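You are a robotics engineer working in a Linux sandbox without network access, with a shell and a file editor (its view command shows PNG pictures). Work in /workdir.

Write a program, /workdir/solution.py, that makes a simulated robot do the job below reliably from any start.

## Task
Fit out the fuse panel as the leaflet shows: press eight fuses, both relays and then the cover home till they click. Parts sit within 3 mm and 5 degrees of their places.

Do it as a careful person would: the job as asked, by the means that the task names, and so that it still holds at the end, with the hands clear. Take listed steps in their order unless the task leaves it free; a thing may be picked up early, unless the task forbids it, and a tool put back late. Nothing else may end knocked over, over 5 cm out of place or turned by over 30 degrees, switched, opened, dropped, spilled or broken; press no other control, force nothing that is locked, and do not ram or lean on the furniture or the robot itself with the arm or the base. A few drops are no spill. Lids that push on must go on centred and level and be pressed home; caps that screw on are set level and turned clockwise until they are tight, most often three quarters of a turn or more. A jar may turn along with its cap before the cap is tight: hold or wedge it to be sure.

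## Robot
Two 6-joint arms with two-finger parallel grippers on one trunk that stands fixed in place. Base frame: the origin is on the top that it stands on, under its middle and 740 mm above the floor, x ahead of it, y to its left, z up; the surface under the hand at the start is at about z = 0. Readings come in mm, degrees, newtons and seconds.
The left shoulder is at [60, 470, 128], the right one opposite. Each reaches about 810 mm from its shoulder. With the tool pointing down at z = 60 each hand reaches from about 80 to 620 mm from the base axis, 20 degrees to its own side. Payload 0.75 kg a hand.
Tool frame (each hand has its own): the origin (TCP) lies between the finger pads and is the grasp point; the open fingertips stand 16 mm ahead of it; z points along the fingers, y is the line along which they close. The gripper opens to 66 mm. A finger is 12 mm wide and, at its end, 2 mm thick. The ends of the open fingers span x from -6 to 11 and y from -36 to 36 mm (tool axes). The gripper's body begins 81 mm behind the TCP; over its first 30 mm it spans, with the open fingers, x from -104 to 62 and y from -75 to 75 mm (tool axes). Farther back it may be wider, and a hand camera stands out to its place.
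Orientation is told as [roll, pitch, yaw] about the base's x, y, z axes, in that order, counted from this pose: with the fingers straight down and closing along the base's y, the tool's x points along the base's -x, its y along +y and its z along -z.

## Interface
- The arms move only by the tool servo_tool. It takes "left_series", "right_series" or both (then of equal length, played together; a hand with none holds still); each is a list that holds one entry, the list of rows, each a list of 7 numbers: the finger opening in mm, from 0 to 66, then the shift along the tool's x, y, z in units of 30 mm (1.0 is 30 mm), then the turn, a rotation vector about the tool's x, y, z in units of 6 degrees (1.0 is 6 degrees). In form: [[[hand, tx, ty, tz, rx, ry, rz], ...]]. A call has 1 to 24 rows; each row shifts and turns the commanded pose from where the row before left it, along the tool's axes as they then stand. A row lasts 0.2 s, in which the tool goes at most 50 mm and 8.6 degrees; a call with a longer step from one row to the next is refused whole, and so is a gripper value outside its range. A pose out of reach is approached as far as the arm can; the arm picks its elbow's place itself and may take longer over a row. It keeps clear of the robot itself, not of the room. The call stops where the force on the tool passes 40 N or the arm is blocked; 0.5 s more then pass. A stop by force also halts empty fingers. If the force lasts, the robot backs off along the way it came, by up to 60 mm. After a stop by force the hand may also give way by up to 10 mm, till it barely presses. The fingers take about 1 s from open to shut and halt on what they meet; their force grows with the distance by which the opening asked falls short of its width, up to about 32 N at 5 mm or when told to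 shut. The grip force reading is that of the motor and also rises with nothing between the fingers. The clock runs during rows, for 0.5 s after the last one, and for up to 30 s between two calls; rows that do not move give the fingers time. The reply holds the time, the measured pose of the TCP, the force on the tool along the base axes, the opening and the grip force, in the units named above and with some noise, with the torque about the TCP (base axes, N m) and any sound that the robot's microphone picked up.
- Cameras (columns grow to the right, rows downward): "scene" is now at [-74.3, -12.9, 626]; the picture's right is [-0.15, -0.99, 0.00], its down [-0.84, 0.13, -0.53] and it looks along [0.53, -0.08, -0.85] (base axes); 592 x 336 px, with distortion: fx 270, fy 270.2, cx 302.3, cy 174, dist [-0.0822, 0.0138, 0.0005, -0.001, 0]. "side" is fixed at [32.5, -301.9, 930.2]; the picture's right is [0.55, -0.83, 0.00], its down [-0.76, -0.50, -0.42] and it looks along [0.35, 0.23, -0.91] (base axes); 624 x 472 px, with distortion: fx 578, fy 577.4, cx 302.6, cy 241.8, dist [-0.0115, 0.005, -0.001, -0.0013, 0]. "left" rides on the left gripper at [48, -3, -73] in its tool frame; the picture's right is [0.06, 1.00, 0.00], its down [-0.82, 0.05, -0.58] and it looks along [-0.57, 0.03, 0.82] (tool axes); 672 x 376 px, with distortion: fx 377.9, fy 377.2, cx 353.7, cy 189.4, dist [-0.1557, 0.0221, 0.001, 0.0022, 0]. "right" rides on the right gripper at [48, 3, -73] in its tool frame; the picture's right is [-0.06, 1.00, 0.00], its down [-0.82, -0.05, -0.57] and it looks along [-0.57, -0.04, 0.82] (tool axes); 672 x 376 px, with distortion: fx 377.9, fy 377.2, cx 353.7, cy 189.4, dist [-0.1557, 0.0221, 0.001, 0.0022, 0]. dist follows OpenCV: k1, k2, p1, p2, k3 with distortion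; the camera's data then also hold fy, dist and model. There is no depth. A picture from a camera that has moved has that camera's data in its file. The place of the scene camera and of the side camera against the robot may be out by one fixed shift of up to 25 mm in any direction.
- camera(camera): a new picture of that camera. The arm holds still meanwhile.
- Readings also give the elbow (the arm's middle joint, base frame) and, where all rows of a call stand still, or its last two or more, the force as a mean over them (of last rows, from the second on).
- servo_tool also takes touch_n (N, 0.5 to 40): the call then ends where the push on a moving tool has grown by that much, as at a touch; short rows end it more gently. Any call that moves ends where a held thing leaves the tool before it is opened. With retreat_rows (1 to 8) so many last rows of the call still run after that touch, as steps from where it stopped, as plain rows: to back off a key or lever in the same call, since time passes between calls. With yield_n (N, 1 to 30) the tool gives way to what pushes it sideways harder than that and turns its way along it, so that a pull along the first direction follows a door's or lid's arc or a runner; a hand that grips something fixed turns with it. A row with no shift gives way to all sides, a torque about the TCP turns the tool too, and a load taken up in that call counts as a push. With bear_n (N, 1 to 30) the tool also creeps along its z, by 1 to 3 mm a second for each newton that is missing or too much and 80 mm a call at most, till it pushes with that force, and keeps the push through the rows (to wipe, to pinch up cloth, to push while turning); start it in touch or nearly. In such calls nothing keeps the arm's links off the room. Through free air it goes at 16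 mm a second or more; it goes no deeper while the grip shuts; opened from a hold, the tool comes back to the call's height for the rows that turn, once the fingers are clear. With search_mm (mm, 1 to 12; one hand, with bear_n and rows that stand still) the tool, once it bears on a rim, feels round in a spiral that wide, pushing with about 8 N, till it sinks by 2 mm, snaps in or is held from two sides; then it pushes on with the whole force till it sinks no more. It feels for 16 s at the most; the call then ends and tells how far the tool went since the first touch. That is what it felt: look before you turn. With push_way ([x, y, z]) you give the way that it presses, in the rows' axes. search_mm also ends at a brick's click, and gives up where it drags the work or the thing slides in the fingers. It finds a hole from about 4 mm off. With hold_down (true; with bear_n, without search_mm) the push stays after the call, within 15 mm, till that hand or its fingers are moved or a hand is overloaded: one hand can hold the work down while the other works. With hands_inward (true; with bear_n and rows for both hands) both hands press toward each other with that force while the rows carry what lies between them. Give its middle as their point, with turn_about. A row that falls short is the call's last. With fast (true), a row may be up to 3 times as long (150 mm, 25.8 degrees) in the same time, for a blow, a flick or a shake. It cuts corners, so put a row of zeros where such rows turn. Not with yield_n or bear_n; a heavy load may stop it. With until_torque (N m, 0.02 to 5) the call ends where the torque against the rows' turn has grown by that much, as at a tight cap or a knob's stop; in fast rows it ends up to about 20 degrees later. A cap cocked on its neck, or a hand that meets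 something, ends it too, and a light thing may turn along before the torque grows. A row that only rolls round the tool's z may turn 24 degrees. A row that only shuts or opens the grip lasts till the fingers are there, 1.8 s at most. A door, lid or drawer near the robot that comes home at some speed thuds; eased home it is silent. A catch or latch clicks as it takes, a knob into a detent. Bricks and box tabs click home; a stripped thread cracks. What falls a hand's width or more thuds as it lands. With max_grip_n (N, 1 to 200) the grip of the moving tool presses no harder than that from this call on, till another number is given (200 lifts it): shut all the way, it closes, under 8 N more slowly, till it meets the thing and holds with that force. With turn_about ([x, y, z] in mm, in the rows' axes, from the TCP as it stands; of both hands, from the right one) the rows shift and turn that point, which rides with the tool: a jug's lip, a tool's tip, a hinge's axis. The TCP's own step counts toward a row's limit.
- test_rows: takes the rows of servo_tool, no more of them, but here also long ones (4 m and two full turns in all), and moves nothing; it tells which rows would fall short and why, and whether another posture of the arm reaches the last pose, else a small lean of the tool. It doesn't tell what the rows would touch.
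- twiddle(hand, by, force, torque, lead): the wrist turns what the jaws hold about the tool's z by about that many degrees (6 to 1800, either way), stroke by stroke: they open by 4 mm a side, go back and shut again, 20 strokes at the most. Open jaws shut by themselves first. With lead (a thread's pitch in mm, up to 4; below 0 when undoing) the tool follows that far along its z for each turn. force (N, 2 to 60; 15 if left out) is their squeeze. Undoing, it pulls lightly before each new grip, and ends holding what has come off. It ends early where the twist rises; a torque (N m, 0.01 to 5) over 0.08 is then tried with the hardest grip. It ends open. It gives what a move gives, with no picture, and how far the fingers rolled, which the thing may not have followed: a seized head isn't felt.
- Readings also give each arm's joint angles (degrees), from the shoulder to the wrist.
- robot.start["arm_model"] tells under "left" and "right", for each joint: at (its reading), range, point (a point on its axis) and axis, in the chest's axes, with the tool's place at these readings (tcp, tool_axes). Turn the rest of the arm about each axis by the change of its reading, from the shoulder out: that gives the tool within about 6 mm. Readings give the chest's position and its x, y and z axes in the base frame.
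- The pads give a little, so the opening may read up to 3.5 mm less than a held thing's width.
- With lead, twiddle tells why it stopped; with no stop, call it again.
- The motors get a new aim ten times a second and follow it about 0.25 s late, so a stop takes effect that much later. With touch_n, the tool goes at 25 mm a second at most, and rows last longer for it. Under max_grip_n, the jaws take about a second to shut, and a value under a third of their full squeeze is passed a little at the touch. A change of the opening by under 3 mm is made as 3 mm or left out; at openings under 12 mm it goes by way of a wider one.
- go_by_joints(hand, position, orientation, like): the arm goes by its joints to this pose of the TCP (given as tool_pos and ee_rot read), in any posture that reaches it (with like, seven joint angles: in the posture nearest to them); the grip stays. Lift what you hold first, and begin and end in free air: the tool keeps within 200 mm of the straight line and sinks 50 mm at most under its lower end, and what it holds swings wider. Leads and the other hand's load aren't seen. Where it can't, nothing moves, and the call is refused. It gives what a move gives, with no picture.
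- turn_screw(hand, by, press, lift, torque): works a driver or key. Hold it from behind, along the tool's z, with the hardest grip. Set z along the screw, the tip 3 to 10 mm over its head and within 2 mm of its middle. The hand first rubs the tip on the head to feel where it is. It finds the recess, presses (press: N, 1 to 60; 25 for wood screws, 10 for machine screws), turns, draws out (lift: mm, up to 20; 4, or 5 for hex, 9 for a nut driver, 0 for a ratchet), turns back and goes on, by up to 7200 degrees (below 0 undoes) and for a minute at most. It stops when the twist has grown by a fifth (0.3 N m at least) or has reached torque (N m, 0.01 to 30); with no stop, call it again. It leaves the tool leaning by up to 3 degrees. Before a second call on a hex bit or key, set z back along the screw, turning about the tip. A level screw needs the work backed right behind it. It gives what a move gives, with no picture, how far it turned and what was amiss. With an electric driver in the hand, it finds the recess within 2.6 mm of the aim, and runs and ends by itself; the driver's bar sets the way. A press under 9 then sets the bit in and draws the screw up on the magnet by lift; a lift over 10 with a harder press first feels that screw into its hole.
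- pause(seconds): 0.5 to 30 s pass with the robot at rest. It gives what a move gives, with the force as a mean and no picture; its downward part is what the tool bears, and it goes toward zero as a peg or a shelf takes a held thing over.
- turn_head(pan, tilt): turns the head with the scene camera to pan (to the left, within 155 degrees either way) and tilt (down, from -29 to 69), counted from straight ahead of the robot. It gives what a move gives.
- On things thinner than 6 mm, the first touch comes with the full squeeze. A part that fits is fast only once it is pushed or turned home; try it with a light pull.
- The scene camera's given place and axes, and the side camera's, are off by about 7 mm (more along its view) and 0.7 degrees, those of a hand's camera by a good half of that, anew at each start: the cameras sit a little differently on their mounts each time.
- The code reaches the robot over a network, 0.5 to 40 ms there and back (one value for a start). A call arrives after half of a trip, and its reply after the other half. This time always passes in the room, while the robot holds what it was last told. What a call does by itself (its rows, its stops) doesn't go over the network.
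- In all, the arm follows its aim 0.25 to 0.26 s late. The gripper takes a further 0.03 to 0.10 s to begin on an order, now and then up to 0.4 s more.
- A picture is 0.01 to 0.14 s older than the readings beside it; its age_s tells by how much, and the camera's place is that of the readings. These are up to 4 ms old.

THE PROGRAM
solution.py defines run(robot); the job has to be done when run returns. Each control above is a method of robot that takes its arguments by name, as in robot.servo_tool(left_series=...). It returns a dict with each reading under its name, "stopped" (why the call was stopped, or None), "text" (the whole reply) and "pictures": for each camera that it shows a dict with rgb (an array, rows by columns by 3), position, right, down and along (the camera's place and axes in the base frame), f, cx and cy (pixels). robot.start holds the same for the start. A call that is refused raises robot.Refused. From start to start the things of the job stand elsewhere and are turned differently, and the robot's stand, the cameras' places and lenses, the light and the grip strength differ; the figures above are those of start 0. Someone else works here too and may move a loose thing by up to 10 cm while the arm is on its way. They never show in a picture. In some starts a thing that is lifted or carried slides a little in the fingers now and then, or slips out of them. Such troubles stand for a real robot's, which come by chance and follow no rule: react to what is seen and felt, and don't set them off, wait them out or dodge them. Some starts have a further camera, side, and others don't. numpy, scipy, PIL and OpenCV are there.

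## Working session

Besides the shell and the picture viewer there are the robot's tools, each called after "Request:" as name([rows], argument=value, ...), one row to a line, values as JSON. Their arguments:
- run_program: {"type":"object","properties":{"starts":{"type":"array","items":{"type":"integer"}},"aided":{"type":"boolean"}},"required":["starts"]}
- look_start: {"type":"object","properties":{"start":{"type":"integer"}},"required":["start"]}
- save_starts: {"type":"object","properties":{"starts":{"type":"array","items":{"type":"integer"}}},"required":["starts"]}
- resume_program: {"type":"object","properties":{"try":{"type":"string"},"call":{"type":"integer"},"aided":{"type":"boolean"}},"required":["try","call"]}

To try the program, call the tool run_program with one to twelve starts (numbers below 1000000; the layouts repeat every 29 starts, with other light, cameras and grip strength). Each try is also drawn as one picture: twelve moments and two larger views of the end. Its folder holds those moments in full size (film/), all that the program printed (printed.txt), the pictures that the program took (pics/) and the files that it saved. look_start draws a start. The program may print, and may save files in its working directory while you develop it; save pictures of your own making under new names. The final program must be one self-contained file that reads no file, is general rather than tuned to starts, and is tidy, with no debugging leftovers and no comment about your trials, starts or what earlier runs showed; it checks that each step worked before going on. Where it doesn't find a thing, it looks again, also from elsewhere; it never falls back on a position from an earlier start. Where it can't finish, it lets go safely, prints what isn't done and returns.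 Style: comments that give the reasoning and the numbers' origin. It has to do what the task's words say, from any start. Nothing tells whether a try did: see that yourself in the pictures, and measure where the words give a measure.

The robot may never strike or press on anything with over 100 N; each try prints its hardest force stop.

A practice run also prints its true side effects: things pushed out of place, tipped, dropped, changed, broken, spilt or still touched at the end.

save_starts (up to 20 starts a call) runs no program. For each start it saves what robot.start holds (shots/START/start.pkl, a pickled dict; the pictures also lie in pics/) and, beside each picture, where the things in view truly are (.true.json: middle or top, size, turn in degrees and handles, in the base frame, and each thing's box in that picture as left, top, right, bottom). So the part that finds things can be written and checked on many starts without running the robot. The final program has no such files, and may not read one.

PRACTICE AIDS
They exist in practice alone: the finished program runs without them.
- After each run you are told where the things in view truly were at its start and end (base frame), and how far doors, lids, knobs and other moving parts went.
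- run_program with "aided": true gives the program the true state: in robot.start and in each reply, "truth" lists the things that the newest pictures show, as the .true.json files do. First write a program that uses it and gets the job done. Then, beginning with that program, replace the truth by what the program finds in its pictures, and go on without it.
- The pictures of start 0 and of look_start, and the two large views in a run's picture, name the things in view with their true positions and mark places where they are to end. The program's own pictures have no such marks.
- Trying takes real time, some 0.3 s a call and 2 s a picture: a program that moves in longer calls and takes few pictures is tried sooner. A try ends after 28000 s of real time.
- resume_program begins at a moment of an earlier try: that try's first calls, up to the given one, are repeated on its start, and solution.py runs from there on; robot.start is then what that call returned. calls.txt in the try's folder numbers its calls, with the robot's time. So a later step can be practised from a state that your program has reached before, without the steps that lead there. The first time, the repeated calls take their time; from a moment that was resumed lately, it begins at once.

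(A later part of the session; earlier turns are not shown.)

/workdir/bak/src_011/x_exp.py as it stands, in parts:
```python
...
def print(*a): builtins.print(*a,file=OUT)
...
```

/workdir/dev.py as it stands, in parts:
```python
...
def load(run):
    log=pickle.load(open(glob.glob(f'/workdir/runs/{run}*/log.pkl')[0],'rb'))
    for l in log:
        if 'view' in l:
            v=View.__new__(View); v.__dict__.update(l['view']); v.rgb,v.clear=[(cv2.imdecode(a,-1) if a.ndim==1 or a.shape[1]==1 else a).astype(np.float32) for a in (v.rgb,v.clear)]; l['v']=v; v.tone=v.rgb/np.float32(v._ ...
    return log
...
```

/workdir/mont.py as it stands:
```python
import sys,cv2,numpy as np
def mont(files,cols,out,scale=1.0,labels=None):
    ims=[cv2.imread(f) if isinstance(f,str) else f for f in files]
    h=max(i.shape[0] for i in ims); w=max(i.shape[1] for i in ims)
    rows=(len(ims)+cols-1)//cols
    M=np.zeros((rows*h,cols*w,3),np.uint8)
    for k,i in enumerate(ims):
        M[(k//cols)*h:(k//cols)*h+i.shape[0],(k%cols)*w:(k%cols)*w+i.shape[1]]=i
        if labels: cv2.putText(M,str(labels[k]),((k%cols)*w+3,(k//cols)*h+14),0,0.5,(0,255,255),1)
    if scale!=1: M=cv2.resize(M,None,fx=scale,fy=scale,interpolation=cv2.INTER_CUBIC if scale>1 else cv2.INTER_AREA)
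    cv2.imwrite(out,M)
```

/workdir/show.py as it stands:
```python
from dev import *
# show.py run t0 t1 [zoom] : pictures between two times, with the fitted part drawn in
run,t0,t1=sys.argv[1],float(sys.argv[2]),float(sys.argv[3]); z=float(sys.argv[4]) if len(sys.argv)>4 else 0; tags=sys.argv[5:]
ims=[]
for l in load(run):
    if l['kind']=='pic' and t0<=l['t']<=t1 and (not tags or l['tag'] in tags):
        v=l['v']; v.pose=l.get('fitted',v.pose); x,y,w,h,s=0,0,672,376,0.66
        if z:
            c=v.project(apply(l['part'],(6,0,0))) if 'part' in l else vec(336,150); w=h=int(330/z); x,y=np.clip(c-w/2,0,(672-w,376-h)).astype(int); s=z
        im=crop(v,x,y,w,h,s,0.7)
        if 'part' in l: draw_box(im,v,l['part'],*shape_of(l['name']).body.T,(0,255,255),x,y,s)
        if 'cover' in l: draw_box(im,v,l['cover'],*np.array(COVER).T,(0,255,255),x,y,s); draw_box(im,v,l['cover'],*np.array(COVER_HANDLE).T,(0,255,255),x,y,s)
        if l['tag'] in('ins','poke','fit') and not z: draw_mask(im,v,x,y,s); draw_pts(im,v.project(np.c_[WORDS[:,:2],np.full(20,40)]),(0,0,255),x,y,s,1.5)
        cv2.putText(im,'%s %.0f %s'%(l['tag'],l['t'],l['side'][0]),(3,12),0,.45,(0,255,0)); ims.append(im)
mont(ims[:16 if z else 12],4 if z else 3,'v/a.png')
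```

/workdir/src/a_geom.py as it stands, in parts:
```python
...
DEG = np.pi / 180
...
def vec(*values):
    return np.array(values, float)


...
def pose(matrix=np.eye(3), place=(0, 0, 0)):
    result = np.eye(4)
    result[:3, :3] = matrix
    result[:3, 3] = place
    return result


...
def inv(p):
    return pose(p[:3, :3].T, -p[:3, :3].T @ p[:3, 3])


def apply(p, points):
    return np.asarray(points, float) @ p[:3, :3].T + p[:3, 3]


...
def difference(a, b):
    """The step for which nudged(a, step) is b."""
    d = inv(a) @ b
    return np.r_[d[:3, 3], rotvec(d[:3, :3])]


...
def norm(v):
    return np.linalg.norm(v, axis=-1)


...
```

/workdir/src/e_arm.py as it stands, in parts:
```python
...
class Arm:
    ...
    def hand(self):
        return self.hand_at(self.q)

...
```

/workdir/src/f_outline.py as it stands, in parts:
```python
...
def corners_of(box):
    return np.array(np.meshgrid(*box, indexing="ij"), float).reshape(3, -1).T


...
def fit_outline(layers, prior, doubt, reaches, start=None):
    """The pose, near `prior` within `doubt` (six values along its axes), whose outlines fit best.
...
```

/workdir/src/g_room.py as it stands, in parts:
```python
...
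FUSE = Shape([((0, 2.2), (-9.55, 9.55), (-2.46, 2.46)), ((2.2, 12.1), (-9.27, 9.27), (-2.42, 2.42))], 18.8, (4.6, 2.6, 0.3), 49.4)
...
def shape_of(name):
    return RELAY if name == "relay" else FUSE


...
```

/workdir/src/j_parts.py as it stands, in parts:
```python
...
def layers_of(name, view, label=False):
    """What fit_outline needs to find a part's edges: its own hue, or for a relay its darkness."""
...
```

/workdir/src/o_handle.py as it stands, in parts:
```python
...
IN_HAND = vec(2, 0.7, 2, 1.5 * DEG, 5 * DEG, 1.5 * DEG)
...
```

```bash
cd /workdir && grep examine runs/017_start7/out.txt | awk '$1>560 && $1<605' | cut -c1-120; awk '$1>560 && $1<590' runs/017_start13/out.txt | cut -c1-140;  python3 show.py 017_start7 555 650 2.2 && mv v/a.png v/b.png; python3 show.py 017_start13 570 590 && mv v/a.png v/c.png
```

```text
566   examine blue 1 True [-99.93 102.31   2.46] [0. 0. 1.] 0.72 0.58
595   examine blue 1 True [110.42 -28.98   2.46] [0. 0. 1.] 0.77 0.1
601   examine blue 2 True [109.94 -29.3    2.46] [0. 0. 1.] 0.73 0.35
561   down 9.4 [ 0.83 -0.97] 11.8 [0.9 0.8 2.6]
562   down 7.4 [-0.12 -1.43] 5.9 [-0.2 -0.9  2.7]
562   down 5.4 [-0.72  0.21] 5.3 [-3.1 -5.5  1.8]
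563   down 3.4 [-0.15  1.93] 5.0 [-1.8 -2.   4.7]
564   down 1.4 [0.13 1.75] 4.3 [-2.   2.8  7.8]
565   press 3 [27.23 73.42 49.81] [-2.4 -0.4 10.2] 17.9
566   press 6 [27.35 73.17 47.51] [-2.2  0.  13.2] 17.9
566 heard snap
566   press 9 [27.8  72.37 44.45] [-2.7 -4.9 16.1] 17.9
569   refit up [0.97] [-0.23  0.22  1.66 -0.13  0.73 -0.02]
569 RESULT red 30.0 72 True True
569 fetch blue [147.65 -45.06   2.46] right gap 30.8 lean 15 -> [-110.     13.35    2.99]
576   refit pick [0.97] [ 0.45  0.3   0.63  0.04  0.27 -1.32]
581   sunk [ 0.6   0.03 -0.6 ] [6.4 5.3 0.1]
582   gap 0.0
582 SETBACK Missing('the fingers shut on nothing')
```

View /workdir/v/b.png

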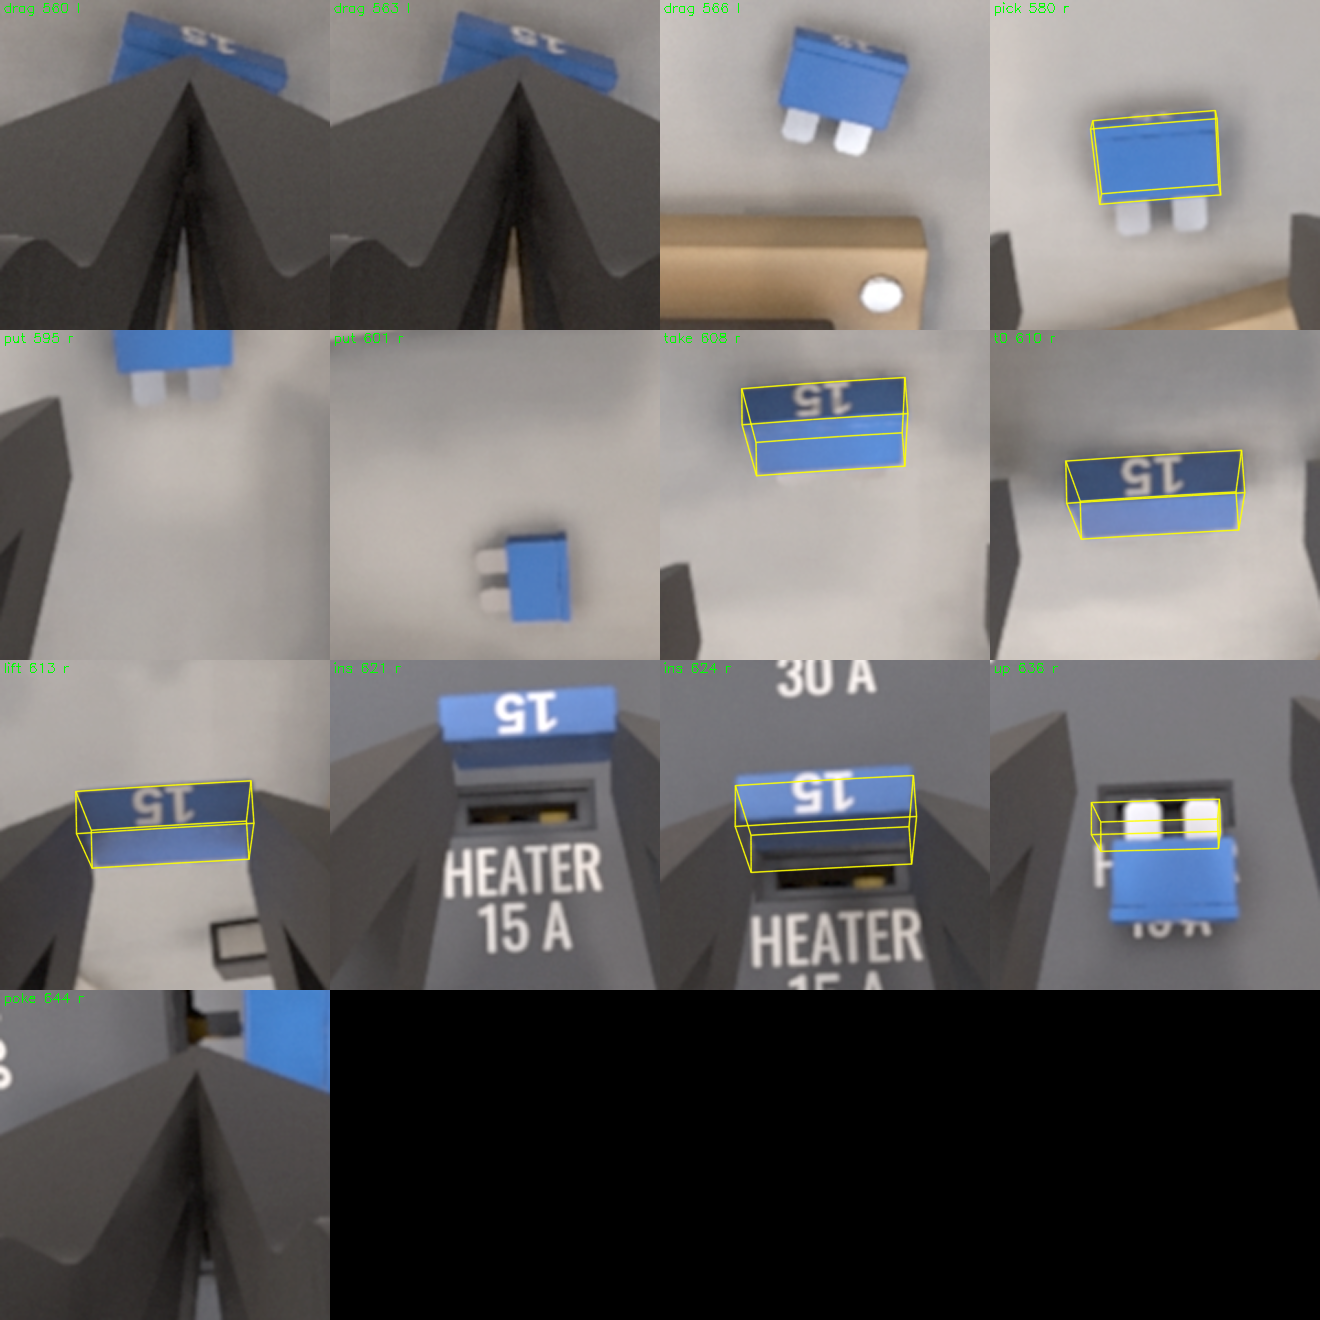

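View /workdir/v/c.png

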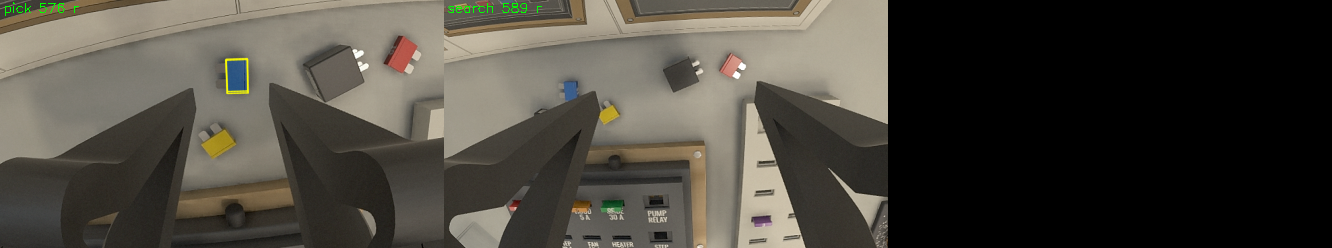

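```bash
cd /workdir && python3 show.py 017_start13 900 1135 2.0 take t0 lift ins; awk '$1>900 && $1<935' runs/017_start13/out.txt | cut -c1-110; awk '$1>1054 && $1<1077' runs/017_start13/out.txt | cut -c1-110
```

```text
901   refit up [0.96] [-0.13  0.87  0.97  0.02  0.43 -0.19]
901 RESULT brown -17.0 72 True True
901 take relay [141.64 -98.45   7.5 ] right 45
911   refit take [1. 1.] [-0.5   1.4   0.24 -0.06  0.2  -0.59]
912   sunk [-0.91 -0.43 -2.96] [10.6 10.8 -3.3]
912   refit t0 [0.92 1.  ] [ 0.17  0.06  0.18 -0.1  -0.07  0.05]
914   gap 21.3
915   refit lift [1. 1.] [-0.53 -0.02  0.36  0.14 -0.18 -0.15]
915   grip [9.54 0.   0.04] [ 8.97  0.04 -3.05]
926   fix 5 [0.28 0.95 0.21 0.13 0.08 0.06]
932   fix 3 [-0.47  0.03  0.6  -0.2   0.03  0.23]
932   refit ins [0.75 0.97] [ 0.04  0.59 -2.08 -2.8  -5.1  -1.48]
932   sits True [-1.45 -0.59  1.49]
932 SETBACK Setback('the part has slid in the fingers')
1059   refit take [1. 1.] [ 0.16 -1.28  0.09 -0.14 -0.29  0.18]
1062   sunk [-0.17 -0.65 -1.11] [-0.8  0.   2.6]
1062   refit t0 [1. 1.] [ 0.04  0.1   0.15 -0.13  0.04 -0.02]
1063   gap 21.3
1064   refit lift [1. 1.] [-0.55  0.01  0.36 -0.2  -0.24 -0.19]
1064   grip [9.54 0.   0.04] [ 8.24  0.01 -1.16]
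1072   fix 11 [-0.12  1.16  0.49  0.13  0.06  0.15]
1076   fix 12 [ 0.01 -0.06  0.18  0.19  0.08  0.02]
1076   refit ins [0.72 0.96] [ 0.05  0.54 -2.05 -2.46 -4.59 -1.41]
1076   sits True [-1.41 -0.56  1.48]
1076 SETBACK Setback('the part has slid in the fingers')
```

View /workdir/v/a.png

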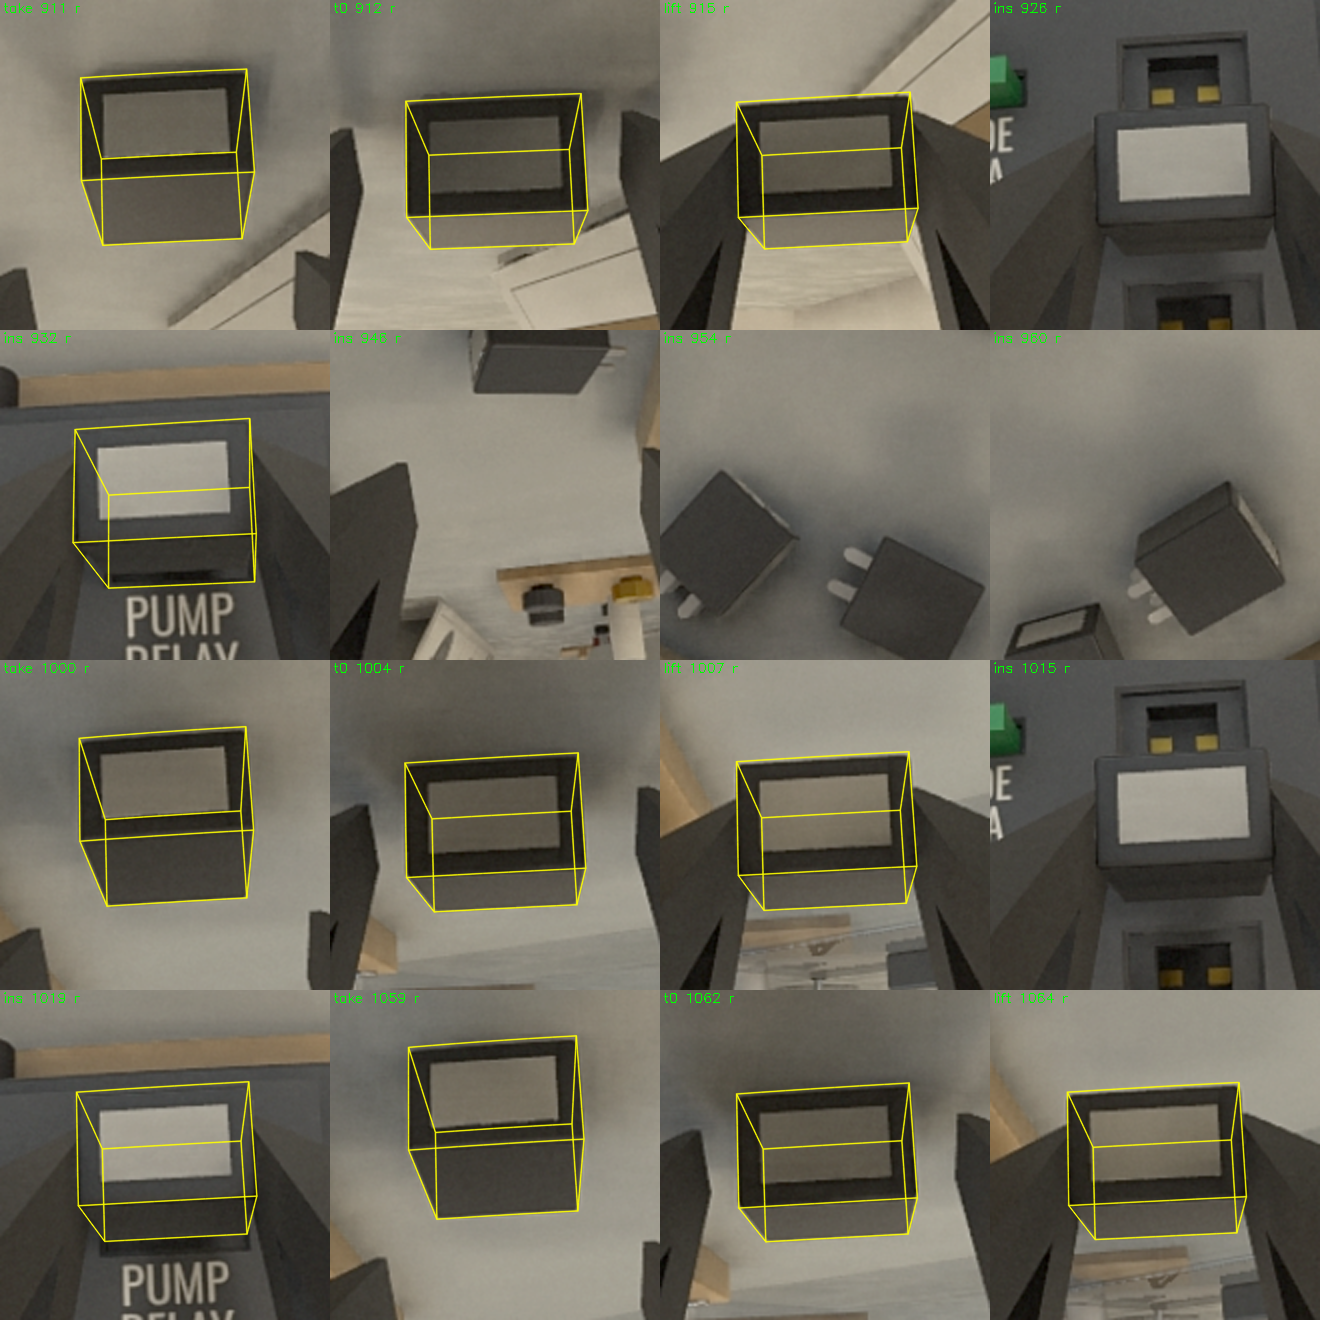

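```bash
cd /workdir && cat > t.py <<'E'
from dev import *
HEAD=[corners_of(((0,0),(-9.55,9.55),(-2.46,2.46)))]
rows=[]
for r in sorted(glob.glob('runs/01[67]_*')):
    log=[l for l in load(r.split('/')[1]) if l['kind']=='pic']; G=None
    for l in log:
        if l['tag']=='lift' and 'part' in l: G=inv(l['v'].pose@l['tips'])@l['part']; name=l['name']
        if l['tag']=='ins' and G is not None and 15<l['gap']<23:
            v=l['v']; hand=v.pose@l['tips']; P=hand@G; sh=shape_of(name); out=[]
            frame=pose(hand[:3,:3],P[:3,3]); loc=inv(frame)@P; lay=layers_of(name,v,True)
            eye=P[:3,3]-v.pose[:3,3]; eye/=norm(eye)
            L=[lay[1]] if name=='relay' else [(v,lay[0][1],0.04,HEAD)]
            f,s=fit_outline([(*a[:3],[apply(loc,c) for c in a[3]]) for a in L],frame,vec(2,.7,2,1*DEG,1*DEG,1*DEG),(12,8,4,2))
            d=f[:3,3]-frame[:3,3]; out+=[s[0],norm(d-eye*(d@eye)),d@eye]
            if name!='relay':
                im=lay[0][1]/(cv2.GaussianBlur(v.tone.max(2),(0,0),.6)+0.12)
                f,s=fit_outline([(v,im,0.08,[apply(loc,c) for c in FUSE.solids])],frame,IN_HAND,(12,8,4,2))
                d=apply(f@loc,X*18.8)-apply(P,X*18.8); out+=[s[0],norm(d-eye*(d@eye)),difference(frame,f)[4]/DEG]
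            else: out+=[1,0,0]
            rows.append(out)
            if out[0]<.75 or out[1]>.6 or out[3]<.7 or out[4]>.9: print(r[5:],round(l['t']),name,np.array(out))
print(len(rows),np.percentile(rows,(5,50,95),axis=0))
E
python3 t.py
```

```text
016_start12 490 orange [ 0.96  0.75 -8.85  1.    0.15 -0.69]
016_start12 491 orange [ 0.96  0.77 -9.22  0.93  0.14 -1.73]
016_start12 571 blue [  0.96   0.59  -6.63   0.93   3.46 -14.42]
016_start12 620 red [ 0.95  0.7  -8.44  1.    0.21 -0.43]
016_start12 623 red [ 0.95  0.7  -8.55  1.    0.02 -1.23]
016_start12 821 yellow [ 0.95  0.73 -8.52  1.    0.25 -1.87]
016_start12 823 yellow [ 0.95  0.72 -8.3   0.93  0.28 -1.88]
016_start12 889 brown [  0.58   0.33  -2.95   0.88   3.59 -14.74]
016_start13 410 orange [  0.96   0.49  -5.68   0.92   3.81 -14.92]
016_start13 842 brown [  0.93   0.34  -7.65   0.88   3.94 -14.64]
016_start2 552 red [ 0.94  0.65 -6.07  0.93  0.28 -1.78]
016_start2 865 brown [  0.59   0.06  -1.93   0.83   2.83 -10.9 ]
016_start2 867 brown [ 0.61  0.09 -2.16  0.95  0.22 -1.31]
016_start7 335 green [ 0.98  0.9  -4.87  1.    1.08 -1.43]
016_start7 336 green [ 0.98  0.9  -4.78  0.98  1.21 -1.9 ]
016_start7 438 blue [ 0.95  0.61 -6.3   0.92  0.36 -2.44]
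016_start7 513 red [ 0.96  0.74 -7.53  1.    0.44 -2.87]
016_start7 515 red [ 0.92  0.75 -7.56  0.88  0.25 -2.16]
016_start7 690 yellow [ 1.    0.44 -4.97  0.98  1.1  -3.56]
016_start7 754 brown [  0.94   0.28  -9.1    0.89   4.34 -17.59]
017_start0 356 green [ 0.84  0.59 -3.73  0.92  1.09  1.28]
017_start0 360 green [ 0.96  0.76 -4.51  0.98  0.85  0.06]
017_start0 428 orange [ 0.98  0.17 -7.56  0.81  1.   -4.67]
017_start0 491 red [ 0.93  0.61 -6.81  0.94  0.06 -1.13]
017_start0 615 red [ 1.    0.14 -6.18  0.67  1.04 -4.49]
017_start0 677 yellow [ 1.    0.6  -9.69  0.97  0.29 -0.03]
017_start0 680 yellow [ 0.98  0.59 -9.6   0.75  0.92 -3.9 ]
017_start0 762 brown [ 0.53  0.41 -1.81  0.98  0.53 -0.84]
017_start0 764 brown [  0.54   0.37  -2.17   0.78   2.64 -10.84]
017_start13 447 orange [  0.96   0.59  -6.97   0.92   2.7  -10.27]
017_start13 892 brown [ 0.93  0.65 -8.8   0.89  2.51 -9.34]
017_start3 727 red [ 1.    0.61 -4.56  1.    0.28 -1.44]
017_start3 729 red [ 1.    0.63 -4.75  1.    0.36 -1.76]
017_start3 820 yellow [ 0.98  0.86 -8.28  0.97  0.41 -3.03]
017_start3 823 yellow [ 0.96  0.9  -8.83  0.86  0.19 -2.16]
017_start3 894 brown [ 0.55  0.31 -5.32  0.95  0.15 -0.93]
017_start3 896 brown [  0.74   0.77 -10.41   0.81   2.29  -9.6 ]
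017_start7 402 orange [ 0.93  0.68 -7.37  0.92  0.34 -1.75]
017_start7 621 blue [  0.8    1.46  -5.4    0.79   5.83 -34.43]
017_start7 624 blue [  0.83   1.47  -6.34   0.9    2.35 -16.01]
017_start7 786 yellow [ 0.96  0.66 -7.61  1.    0.16 -1.55]
017_start7 789 yellow [ 0.96  0.65 -7.58  1.    0.21 -1.76]
017_start7 847 brown [ 0.73  0.75 -8.67  1.    0.19 -1.47]
017_start7 851 brown [  0.82   0.78  -8.82   0.81   2.94 -11.91]
017_start7 936 relay [ 1.    0.6  -0.13  1.    0.    0.  ]
017_start7 940 relay [ 1.    0.6  -0.13  1.    0.    0.  ]
148 [[  0.76   0.01  -8.83   0.84   0.   -11.56]
 [  0.96   0.41  -5.54   0.98   0.26  -1.61]
 [  1.     0.77   0.14   1.     2.79   0.  ]]
```

```bash
cd /workdir && cat > t.py <<'E'
from dev import *
HEAD=[corners_of(((0,0),(-9.7,9.7),(-2.65,2.65)))]
rows=[]
for r in sorted(glob.glob('runs/01[67]_*')):
    log=[l for l in load(r.split('/')[1]) if l['kind']=='pic']; G=None
    for l in log:
        if l['tag']=='lift' and 'part' in l: G=inv(l['v'].pose@l['tips'])@l['part']; name=l['name']
        if l['tag']=='ins' and G is not None and 15<l['gap']<23:
            v=l['v']; hand=v.pose@l['tips']; P=hand@G; lay=layers_of(name,v,True)
            L=[lay[1]] if name=='relay' else [(v,lay[0][1],0.04,HEAD)]
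            f,s=fit_outline(L,P,vec(.1,.7,2,1*DEG,1*DEG,1*DEG),(10,6,3,2))
            d=difference(P,f); out=[s[0],d[1],d[2],d[3]/DEG]
            rows.append(out+[name=='relay'])
            if out[0]<.7 or abs(d[1])>.4 or abs(d[2])>.6: print(r[5:],round(l['t']),name,np.array(out))
rows=np.array(rows)
for k in(0,1): print(np.percentile(rows[rows[:,4]==k],(0,5,50,95,100),axis=0)[:,:4])
E
python3 t.py
```

```text
016_start12 889 brown [ 0.56 -0.04 -0.21 -0.24]
016_start2 867 brown [ 0.7  -0.02  0.03 -0.14]
016_start7 335 green [1.   0.01 1.01 0.09]
016_start7 336 green [1.   0.01 1.01 0.07]
017_start0 762 brown [ 0.52  0.19 -0.25 -0.22]
017_start0 764 brown [ 0.52  0.14 -0.23 -0.  ]
017_start3 894 brown [ 0.64  0.   -0.1   0.09]
017_start3 896 brown [ 0.69  0.   -0.05  0.23]
017_start7 621 blue [ 0.91  0.14 -1.64  0.  ]
017_start7 624 blue [ 0.89  0.14 -1.63 -0.03]
017_start7 936 relay [ 1.   -0.03 -0.62 -1.22]
017_start7 940 relay [ 1.   -0.03 -0.62 -1.21]
[[ 0.52 -0.28 -1.64 -0.28]
 [ 0.72 -0.13 -0.2  -0.2 ]
 [ 1.   -0.    0.07 -0.03]
 [ 1.    0.13  0.24  0.23]
 [ 1.    0.26  1.01  0.37]]
[[ 1.   -0.03 -0.62 -1.22]
 [ 1.   -0.03 -0.6  -1.21]
 [ 1.   -0.01 -0.03 -0.13]
 [ 1.   -0.    0.03  0.09]
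 [ 1.    0.    0.04  0.12]]
```

```bash
cd /workdir && ls && wc -l src/*.py && cat build.sh && mkdir -p bak/src_017 && cp src/*.py bak/src_017/ && cat src/a_geom.py src/b_view.py src/c_panel.py
```

```text
__pycache__
ba2.py
ba7.py
bak
build.sh
dev.py
dg.py
ed.py
fitdims.py
kin.py
lint.py
mont.py
old
pics
runs
shots
show.py
solution.py
src
start0
t.py
t2.py
t_loc.py
t_plan.py
t_sur.py
truth.py
v
vis0.py
words.py
   91 src/a_geom.py
   61 src/b_view.py
  101 src/c_panel.py
   52 src/d_chain.py
  215 src/e_arm.py
   77 src/f_outline.py
  153 src/g_room.py
  169 src/h_plan.py
   45 src/i_ready.py
   91 src/j_parts.py
   95 src/k_locate.py
   68 src/l_fixtures.py
  139 src/m_survey.py
   73 src/n_choose.py
  207 src/o_handle.py
   53 src/p_cover.py
  147 src/q_job.py
   36 src/x_exp.py
   28 src/x_log.py
 1901 total
#!/bin/bash
cd /workdir; cat src/[a-v]_*.py $(for f in "$@"; do echo src/$f; done) > solution.py; python3 -m py_compile solution.py
python3 lint.py
from itertools import islice

import cv2
import numpy as np
from scipy import ndimage
from scipy.spatial.transform import Rotation

# ---------------------------------------------------------------- geometry
# Lengths are in mm and angles in radians unless a name says otherwise. A pose is a 4 x 4 matrix.

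DEG = np.pi / 180
X, Y, Z = np.eye(3)


def vec(*values):
    return np.array(values, float)


def rot(rotvec):
    return cv2.Rodrigues(np.asarray(rotvec, float))[0]


def rotvec(matrix):
    return Rotation.from_matrix(matrix).as_rotvec()


def pose(matrix=np.eye(3), place=(0, 0, 0)):
    result = np.eye(4)
    result[:3, :3] = matrix
    result[:3, 3] = place
    return result


def flat_pose(x, y, yaw, z=0.0):
    return pose(rot(Z * yaw), (x, y, z))


def inv(p):
    return pose(p[:3, :3].T, -p[:3, :3].T @ p[:3, 3])


def apply(p, points):
    return np.asarray(points, float) @ p[:3, :3].T + p[:3, 3]


def shifted(p, shift):
    return pose(p[:3, :3], p[:3, 3] + shift)


def nudged(p, step):
    """The pose shifted by step[:3] and turned by step[3:], both along its own axes."""
    return p @ pose(rot(step[3:]), step[:3])


def difference(a, b):
    """The step for which nudged(a, step) is b."""
    d = inv(a) @ b
    return np.r_[d[:3, 3], rotvec(d[:3, :3])]


def yaw_of(p):
    return np.arctan2(p[1, 0], p[0, 0])


def wrap(angle, period=2 * np.pi):
    return (angle + period / 2) % period - period / 2


def norm(v):
    return np.linalg.norm(v, axis=-1)


def pointing_down(yaw=0.0, lean=0.0):
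    """Tool axes with the fingers down; lean > 0 lifts the side of the hand's camera."""
    return rot(Z * yaw) @ rot(Y * (np.pi + lean))


def solve(residuals, start, steps, rounds=8, soft=None):
    """Gauss-Newton with numeric slopes; residuals beyond `soft` lose their weight (Cauchy)."""
    x = np.array(start, float)
    steps = np.broadcast_to(steps, x.shape)
    for _ in range(rounds):
        r = residuals(x)
        slopes = np.array([residuals(x + d) - r for d in np.diag(steps)]).T
        weight = np.ones_like(r) if soft is None else 1 / np.sqrt(1 + (r / soft) ** 2)
        change = np.linalg.lstsq(slopes * weight[:, None], -r * weight, rcond=None)[0]
        x += change * steps
        if np.abs(change).max() < 0.1:
            break
    return x



# ---------------------------------------------------------------- pictures

class View:
    """A picture, its lens, and the camera's pose: `given` by the robot, `pose` as best known."""

    def __init__(self, picture):
        self.rgb = picture["rgb"].astype(np.float32)
        self.focal = vec(picture["f"], picture["fy"])
        self.middle = vec(picture["cx"], picture["cy"])
        self.dist = np.array(picture["dist"], float)
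        axes = np.column_stack([picture[key] for key in ("right", "down", "along")])
        self.given = self.pose = pose(rot(rotvec(axes)), picture["position"])
        self.tone = None  # the picture in units of the bare table's colour
        self.clear = np.ones(self.rgb.shape[:2], np.float32)  # 0 where the fingers hide the scene

    def project(self, points, camera=None):
        local = apply(inv(self.pose if camera is None else camera), points)
        depth = np.maximum(local[..., 2], 1e-3)
        x, y = local[..., 0] / depth, local[..., 1] / depth
        r2 = np.minimum(x * x + y * y, 2.5)  # beyond the picture's corners the lens model folds back
        k1, k2, p1, p2, k3 = self.dist
        radial = 1 + r2 * (k1 + r2 * (k2 + r2 * k3))
        bent = np.stack([x * radial + 2 * p1 * x * y + p2 * (r2 + 2 * x * x),
                         y * radial + 2 * p2 * x * y + p1 * (r2 + 2 * y * y)], -1)
        return np.clip(bent * self.focal + self.middle, -9999, 9999)

    def rays(self, pixels):
        """Lines of sight in the camera's axes, of depth 1."""
        bent = (np.asarray(pixels, float) - self.middle) / self.focal
        flat = cv2.undistortPointsIter(bent.reshape(-1, 1, 2), np.eye(3), self.dist, None, None,
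                                       (cv2.TERM_CRITERIA_COUNT, 30, 0))[:, 0]
        return np.c_[flat, np.ones(len(flat))].reshape(bent.shape[:-1] + (3,))

    def hit(self, pixels, height):
        rays = self.rays(pixels) @ self.pose[:3, :3].T
        return self.pose[:3, 3] + rays * ((height - self.pose[2, 3]) / rays[..., 2:])

    def shows(self, pixels):
        """Which of a list of pixels lie in the picture and beside the fingers."""
        return read_at(self.clear, pixels[None])[0] > 0.99 if len(pixels) else np.zeros(0, bool)

    def sample(self, image, points):
        """An image of this view's size, read at a grid of points in the room; 0 outside the picture."""
        return read_at(image, self.project(points))


def read_at(image, pixels):
    return cv2.remap(image, pixels.astype(np.float32), None, cv2.INTER_LINEAR)


def grid(x_span, y_span, step, height):
    """Points of a level plane: rows go along x, columns along y."""
    x, y = np.meshgrid(np.arange(x_span[0], x_span[1] + step / 2, step),
                       np.arange(y_span[0], y_span[1] + step / 2, step), indexing="ij")
    return np.stack([x, y, np.full(x.shape, float(height))], -1)


def within(points, centre, half):
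    return (np.abs(points[..., :len(half)] - centre) <= half).all(-1)


# ---------------------------------------------------------------- the panel
# The panel is screwed down, so it serves as the frame of the room: the origin is on the table
# under its middle, x points away from the robot, y to the left. All sizes were measured in
# rectified pictures.

PLATE_TOP = 40.0
PLATE, TIER, BOARD = vec(51, 94), vec(57, 100), vec(72, 118)  # half sizes of its three steps
FAR, NEAR = 30.0, -17.0  # x of the two rows of sockets

# The leaflet's steps 2 to 4 in its order: the part and the middle of its socket.
SOCKETS = [("green", FAR, -27), ("orange", FAR, 6), ("blue", FAR, 39), ("red", FAR, 72),
           ("blue", NEAR, -27), ("red", NEAR, 6), ("yellow", NEAR, 39), ("brown", NEAR, 72),
           ("relay", FAR, -68), ("relay", NEAR, -68)]

# The white words by the sockets are sharp landmarks: x and y of the ink's centroid, y of the
# word's middle, and its length. All are 7 mm high, and each pair of rows is one label.
WORDS = np.array([
    (21.22, 72.67, 72.4, 17.8), (12.89, 72.37, 72.4, 13.0),  # PUMP 10 A
    (21.02, 39.52, 39.4, 21.1), (12.92, 39.55, 39.5, 13.0),  # FRIDGE 15 A
    (20.97, 6.34, 6.3, 17.3), (12.79, 6.43, 6.4, 9.6),  # HOOD 5 A
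    (20.87, -26.89, -26.8, 16.5), (12.84, -26.62, -26.8, 13.8),  # SLIDE 30 A
    (16.65, -67.72, -68.0, 17.9), (8.19, -67.41, -68.0, 18.6),  # PUMP RELAY
    (-26.21, 71.98, 72.3, 21.3), (-34.50, 71.96, 72.4, 14.5),  # LIGHTS 7.5 A
    (-25.90, 39.56, 39.3, 14.5), (-34.52, 39.95, 39.6, 13.9),  # STEP 20 A
    (-26.20, 6.19, 6.4, 10.9), (-34.45, 6.29, 6.3, 13.1),  # FAN 10 A
    (-26.15, -26.76, -26.7, 22.5), (-34.45, -26.76, -26.8, 13.0),  # HEATER 15 A
    (-30.44, -67.79, -68.0, 14.5), (-38.74, -67.36, -68.0, 18.6)])  # STEP RELAY


def match_panel(view, x_span, y_span, yaws, scales=(1.0,)):
    """Lay the picture flat and slide a drawing of the ten labels over its small bright spots.

    Returns the correlation, the panel's pose and the scale at which it fits best.
    """
    step, half = 2.0, vec(56, 100)
    stencil = grid(*np.c_[-half, half], step, PLATE_TOP)
    area = grid(x_span + half[0] * vec(-1, 1), y_span + half[1] * vec(-1, 1), step, PLATE_TOP)
    light = view.sample(cv2.GaussianBlur(view.rgb.min(2), (0, 0), 0.8), area) + 8
    ground = cv2.morphologyEx(light, cv2.MORPH_OPEN, np.ones((11, 11)))  # 22 mm: higher than a label
    ink = np.clip(np.log(light / ground), 0, 0.7) * (view.sample(view.clear, area) > 0.99)
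    best = 0.0, np.eye(4), 1.0
    for yaw in yaws:
        for scale in scales:
            local = stencil @ rot(Z * yaw) / scale
            drawing = np.any([within(local, (x, y), (4, length / 2)) for x, _, y, length in WORDS], axis=0)
            scores = cv2.matchTemplate(ink, cv2.GaussianBlur(np.float32(drawing), (0, 0), 1), cv2.TM_CCOEFF_NORMED)
            row, column = np.unravel_index(scores.argmax(), scores.shape)
            if scores.max() > best[0]:
                best = scores.max(), flat_pose(x_span[0] + row * step, y_span[0] + column * step, yaw), scale
    return best


def sight_words(view, rough):
    """Centroids of the words (if rough: of whole labels) that are in full view: (points, pixels)."""
    white = view.rgb.min(2)  # coloured fuses are dark in their weakest channel
    points, pixels = [], []
    for words in WORDS.reshape(-1, 2 if rough else 1, 4):
        x, y = np.average(words[:, :2], axis=0, weights=words[:, 3])
        half = vec(np.ptp(words[:, 0]) / 2 + 3.5, words[:, 3].max() / 2)
        middle = vec(words[:, 0].mean(), words[0, 2])
        reach = half + (vec(6, 5) if rough else vec(0.6, 2))  # lines are 1.2 apart, labels over 10
        window = grid(*np.c_[middle - reach, middle + reach], 0.25, PLATE_TOP)
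        if view.sample(view.clear, window)[within(window, middle, half + 0.5)].min() < 0.99:
            continue
        patch = view.sample(white, window) * (view.sample(view.clear, window) > 0.99)
        ground, peak = np.percentile(patch[patch > 0], (15, 97))
        ink = np.clip((patch - ground) / (peak - ground + 1) - 0.2, 0, 0.6)
        inked = window[ink > 0.25][:, :2]
        # A word that is partly hidden, or has something bright beside it, has the wrong size.
        if peak < 1.6 * ground or not len(inked) or np.abs(np.ptp(inked, axis=0) - 2 * half).max() > (4 if rough else 1.3):
            continue
        points.append((x, y, PLATE_TOP))
        pixels.append(view.project(np.average(window.reshape(-1, 3), axis=0, weights=ink.ravel())))
    return np.reshape(points, (-1, 3)), np.reshape(pixels, (-1, 2))


def fit_camera(view, doubt, passes):
    """Correct view.pose by the words, given its doubt (mm, radians). Returns how many words agree."""
    before, spread = view.pose, np.repeat(doubt, 3)
    for rough in passes:
        points, pixels = sight_words(view, rough)
        if not len(points):
            return 0
        noise = 1.5 if rough else 0.3  # pixels

        def residuals(step):
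            return np.r_[(view.project(points, nudged(before, step)) - pixels).ravel() / noise, step / spread]

        start = solve(residuals, difference(before, view.pose), np.repeat((0.05, 2e-4), 3), 2)
        view.pose = nudged(before, solve(residuals, start, np.repeat((0.05, 2e-4), 3), soft=2))
    return int((norm(view.project(points) - pixels) < 1.2).sum())


def lock_on(view):
    """Find the camera's pose from the panel when it may be off by several cm and degrees."""
    _, seen, scale = match_panel(view, (-70, 70), (-70, 70), np.arange(-9, 10, 3) * DEG, (0.92, 0.96, 1, 1.04, 1.08))
    view.pose = inv(seen) @ view.pose
    view.pose[:3, 3] = (view.pose[:3, 3] - Z * PLATE_TOP) / scale + Z * PLATE_TOP
    return fit_camera(view, (30, 6 * DEG), (True, True, True, False, False))
```

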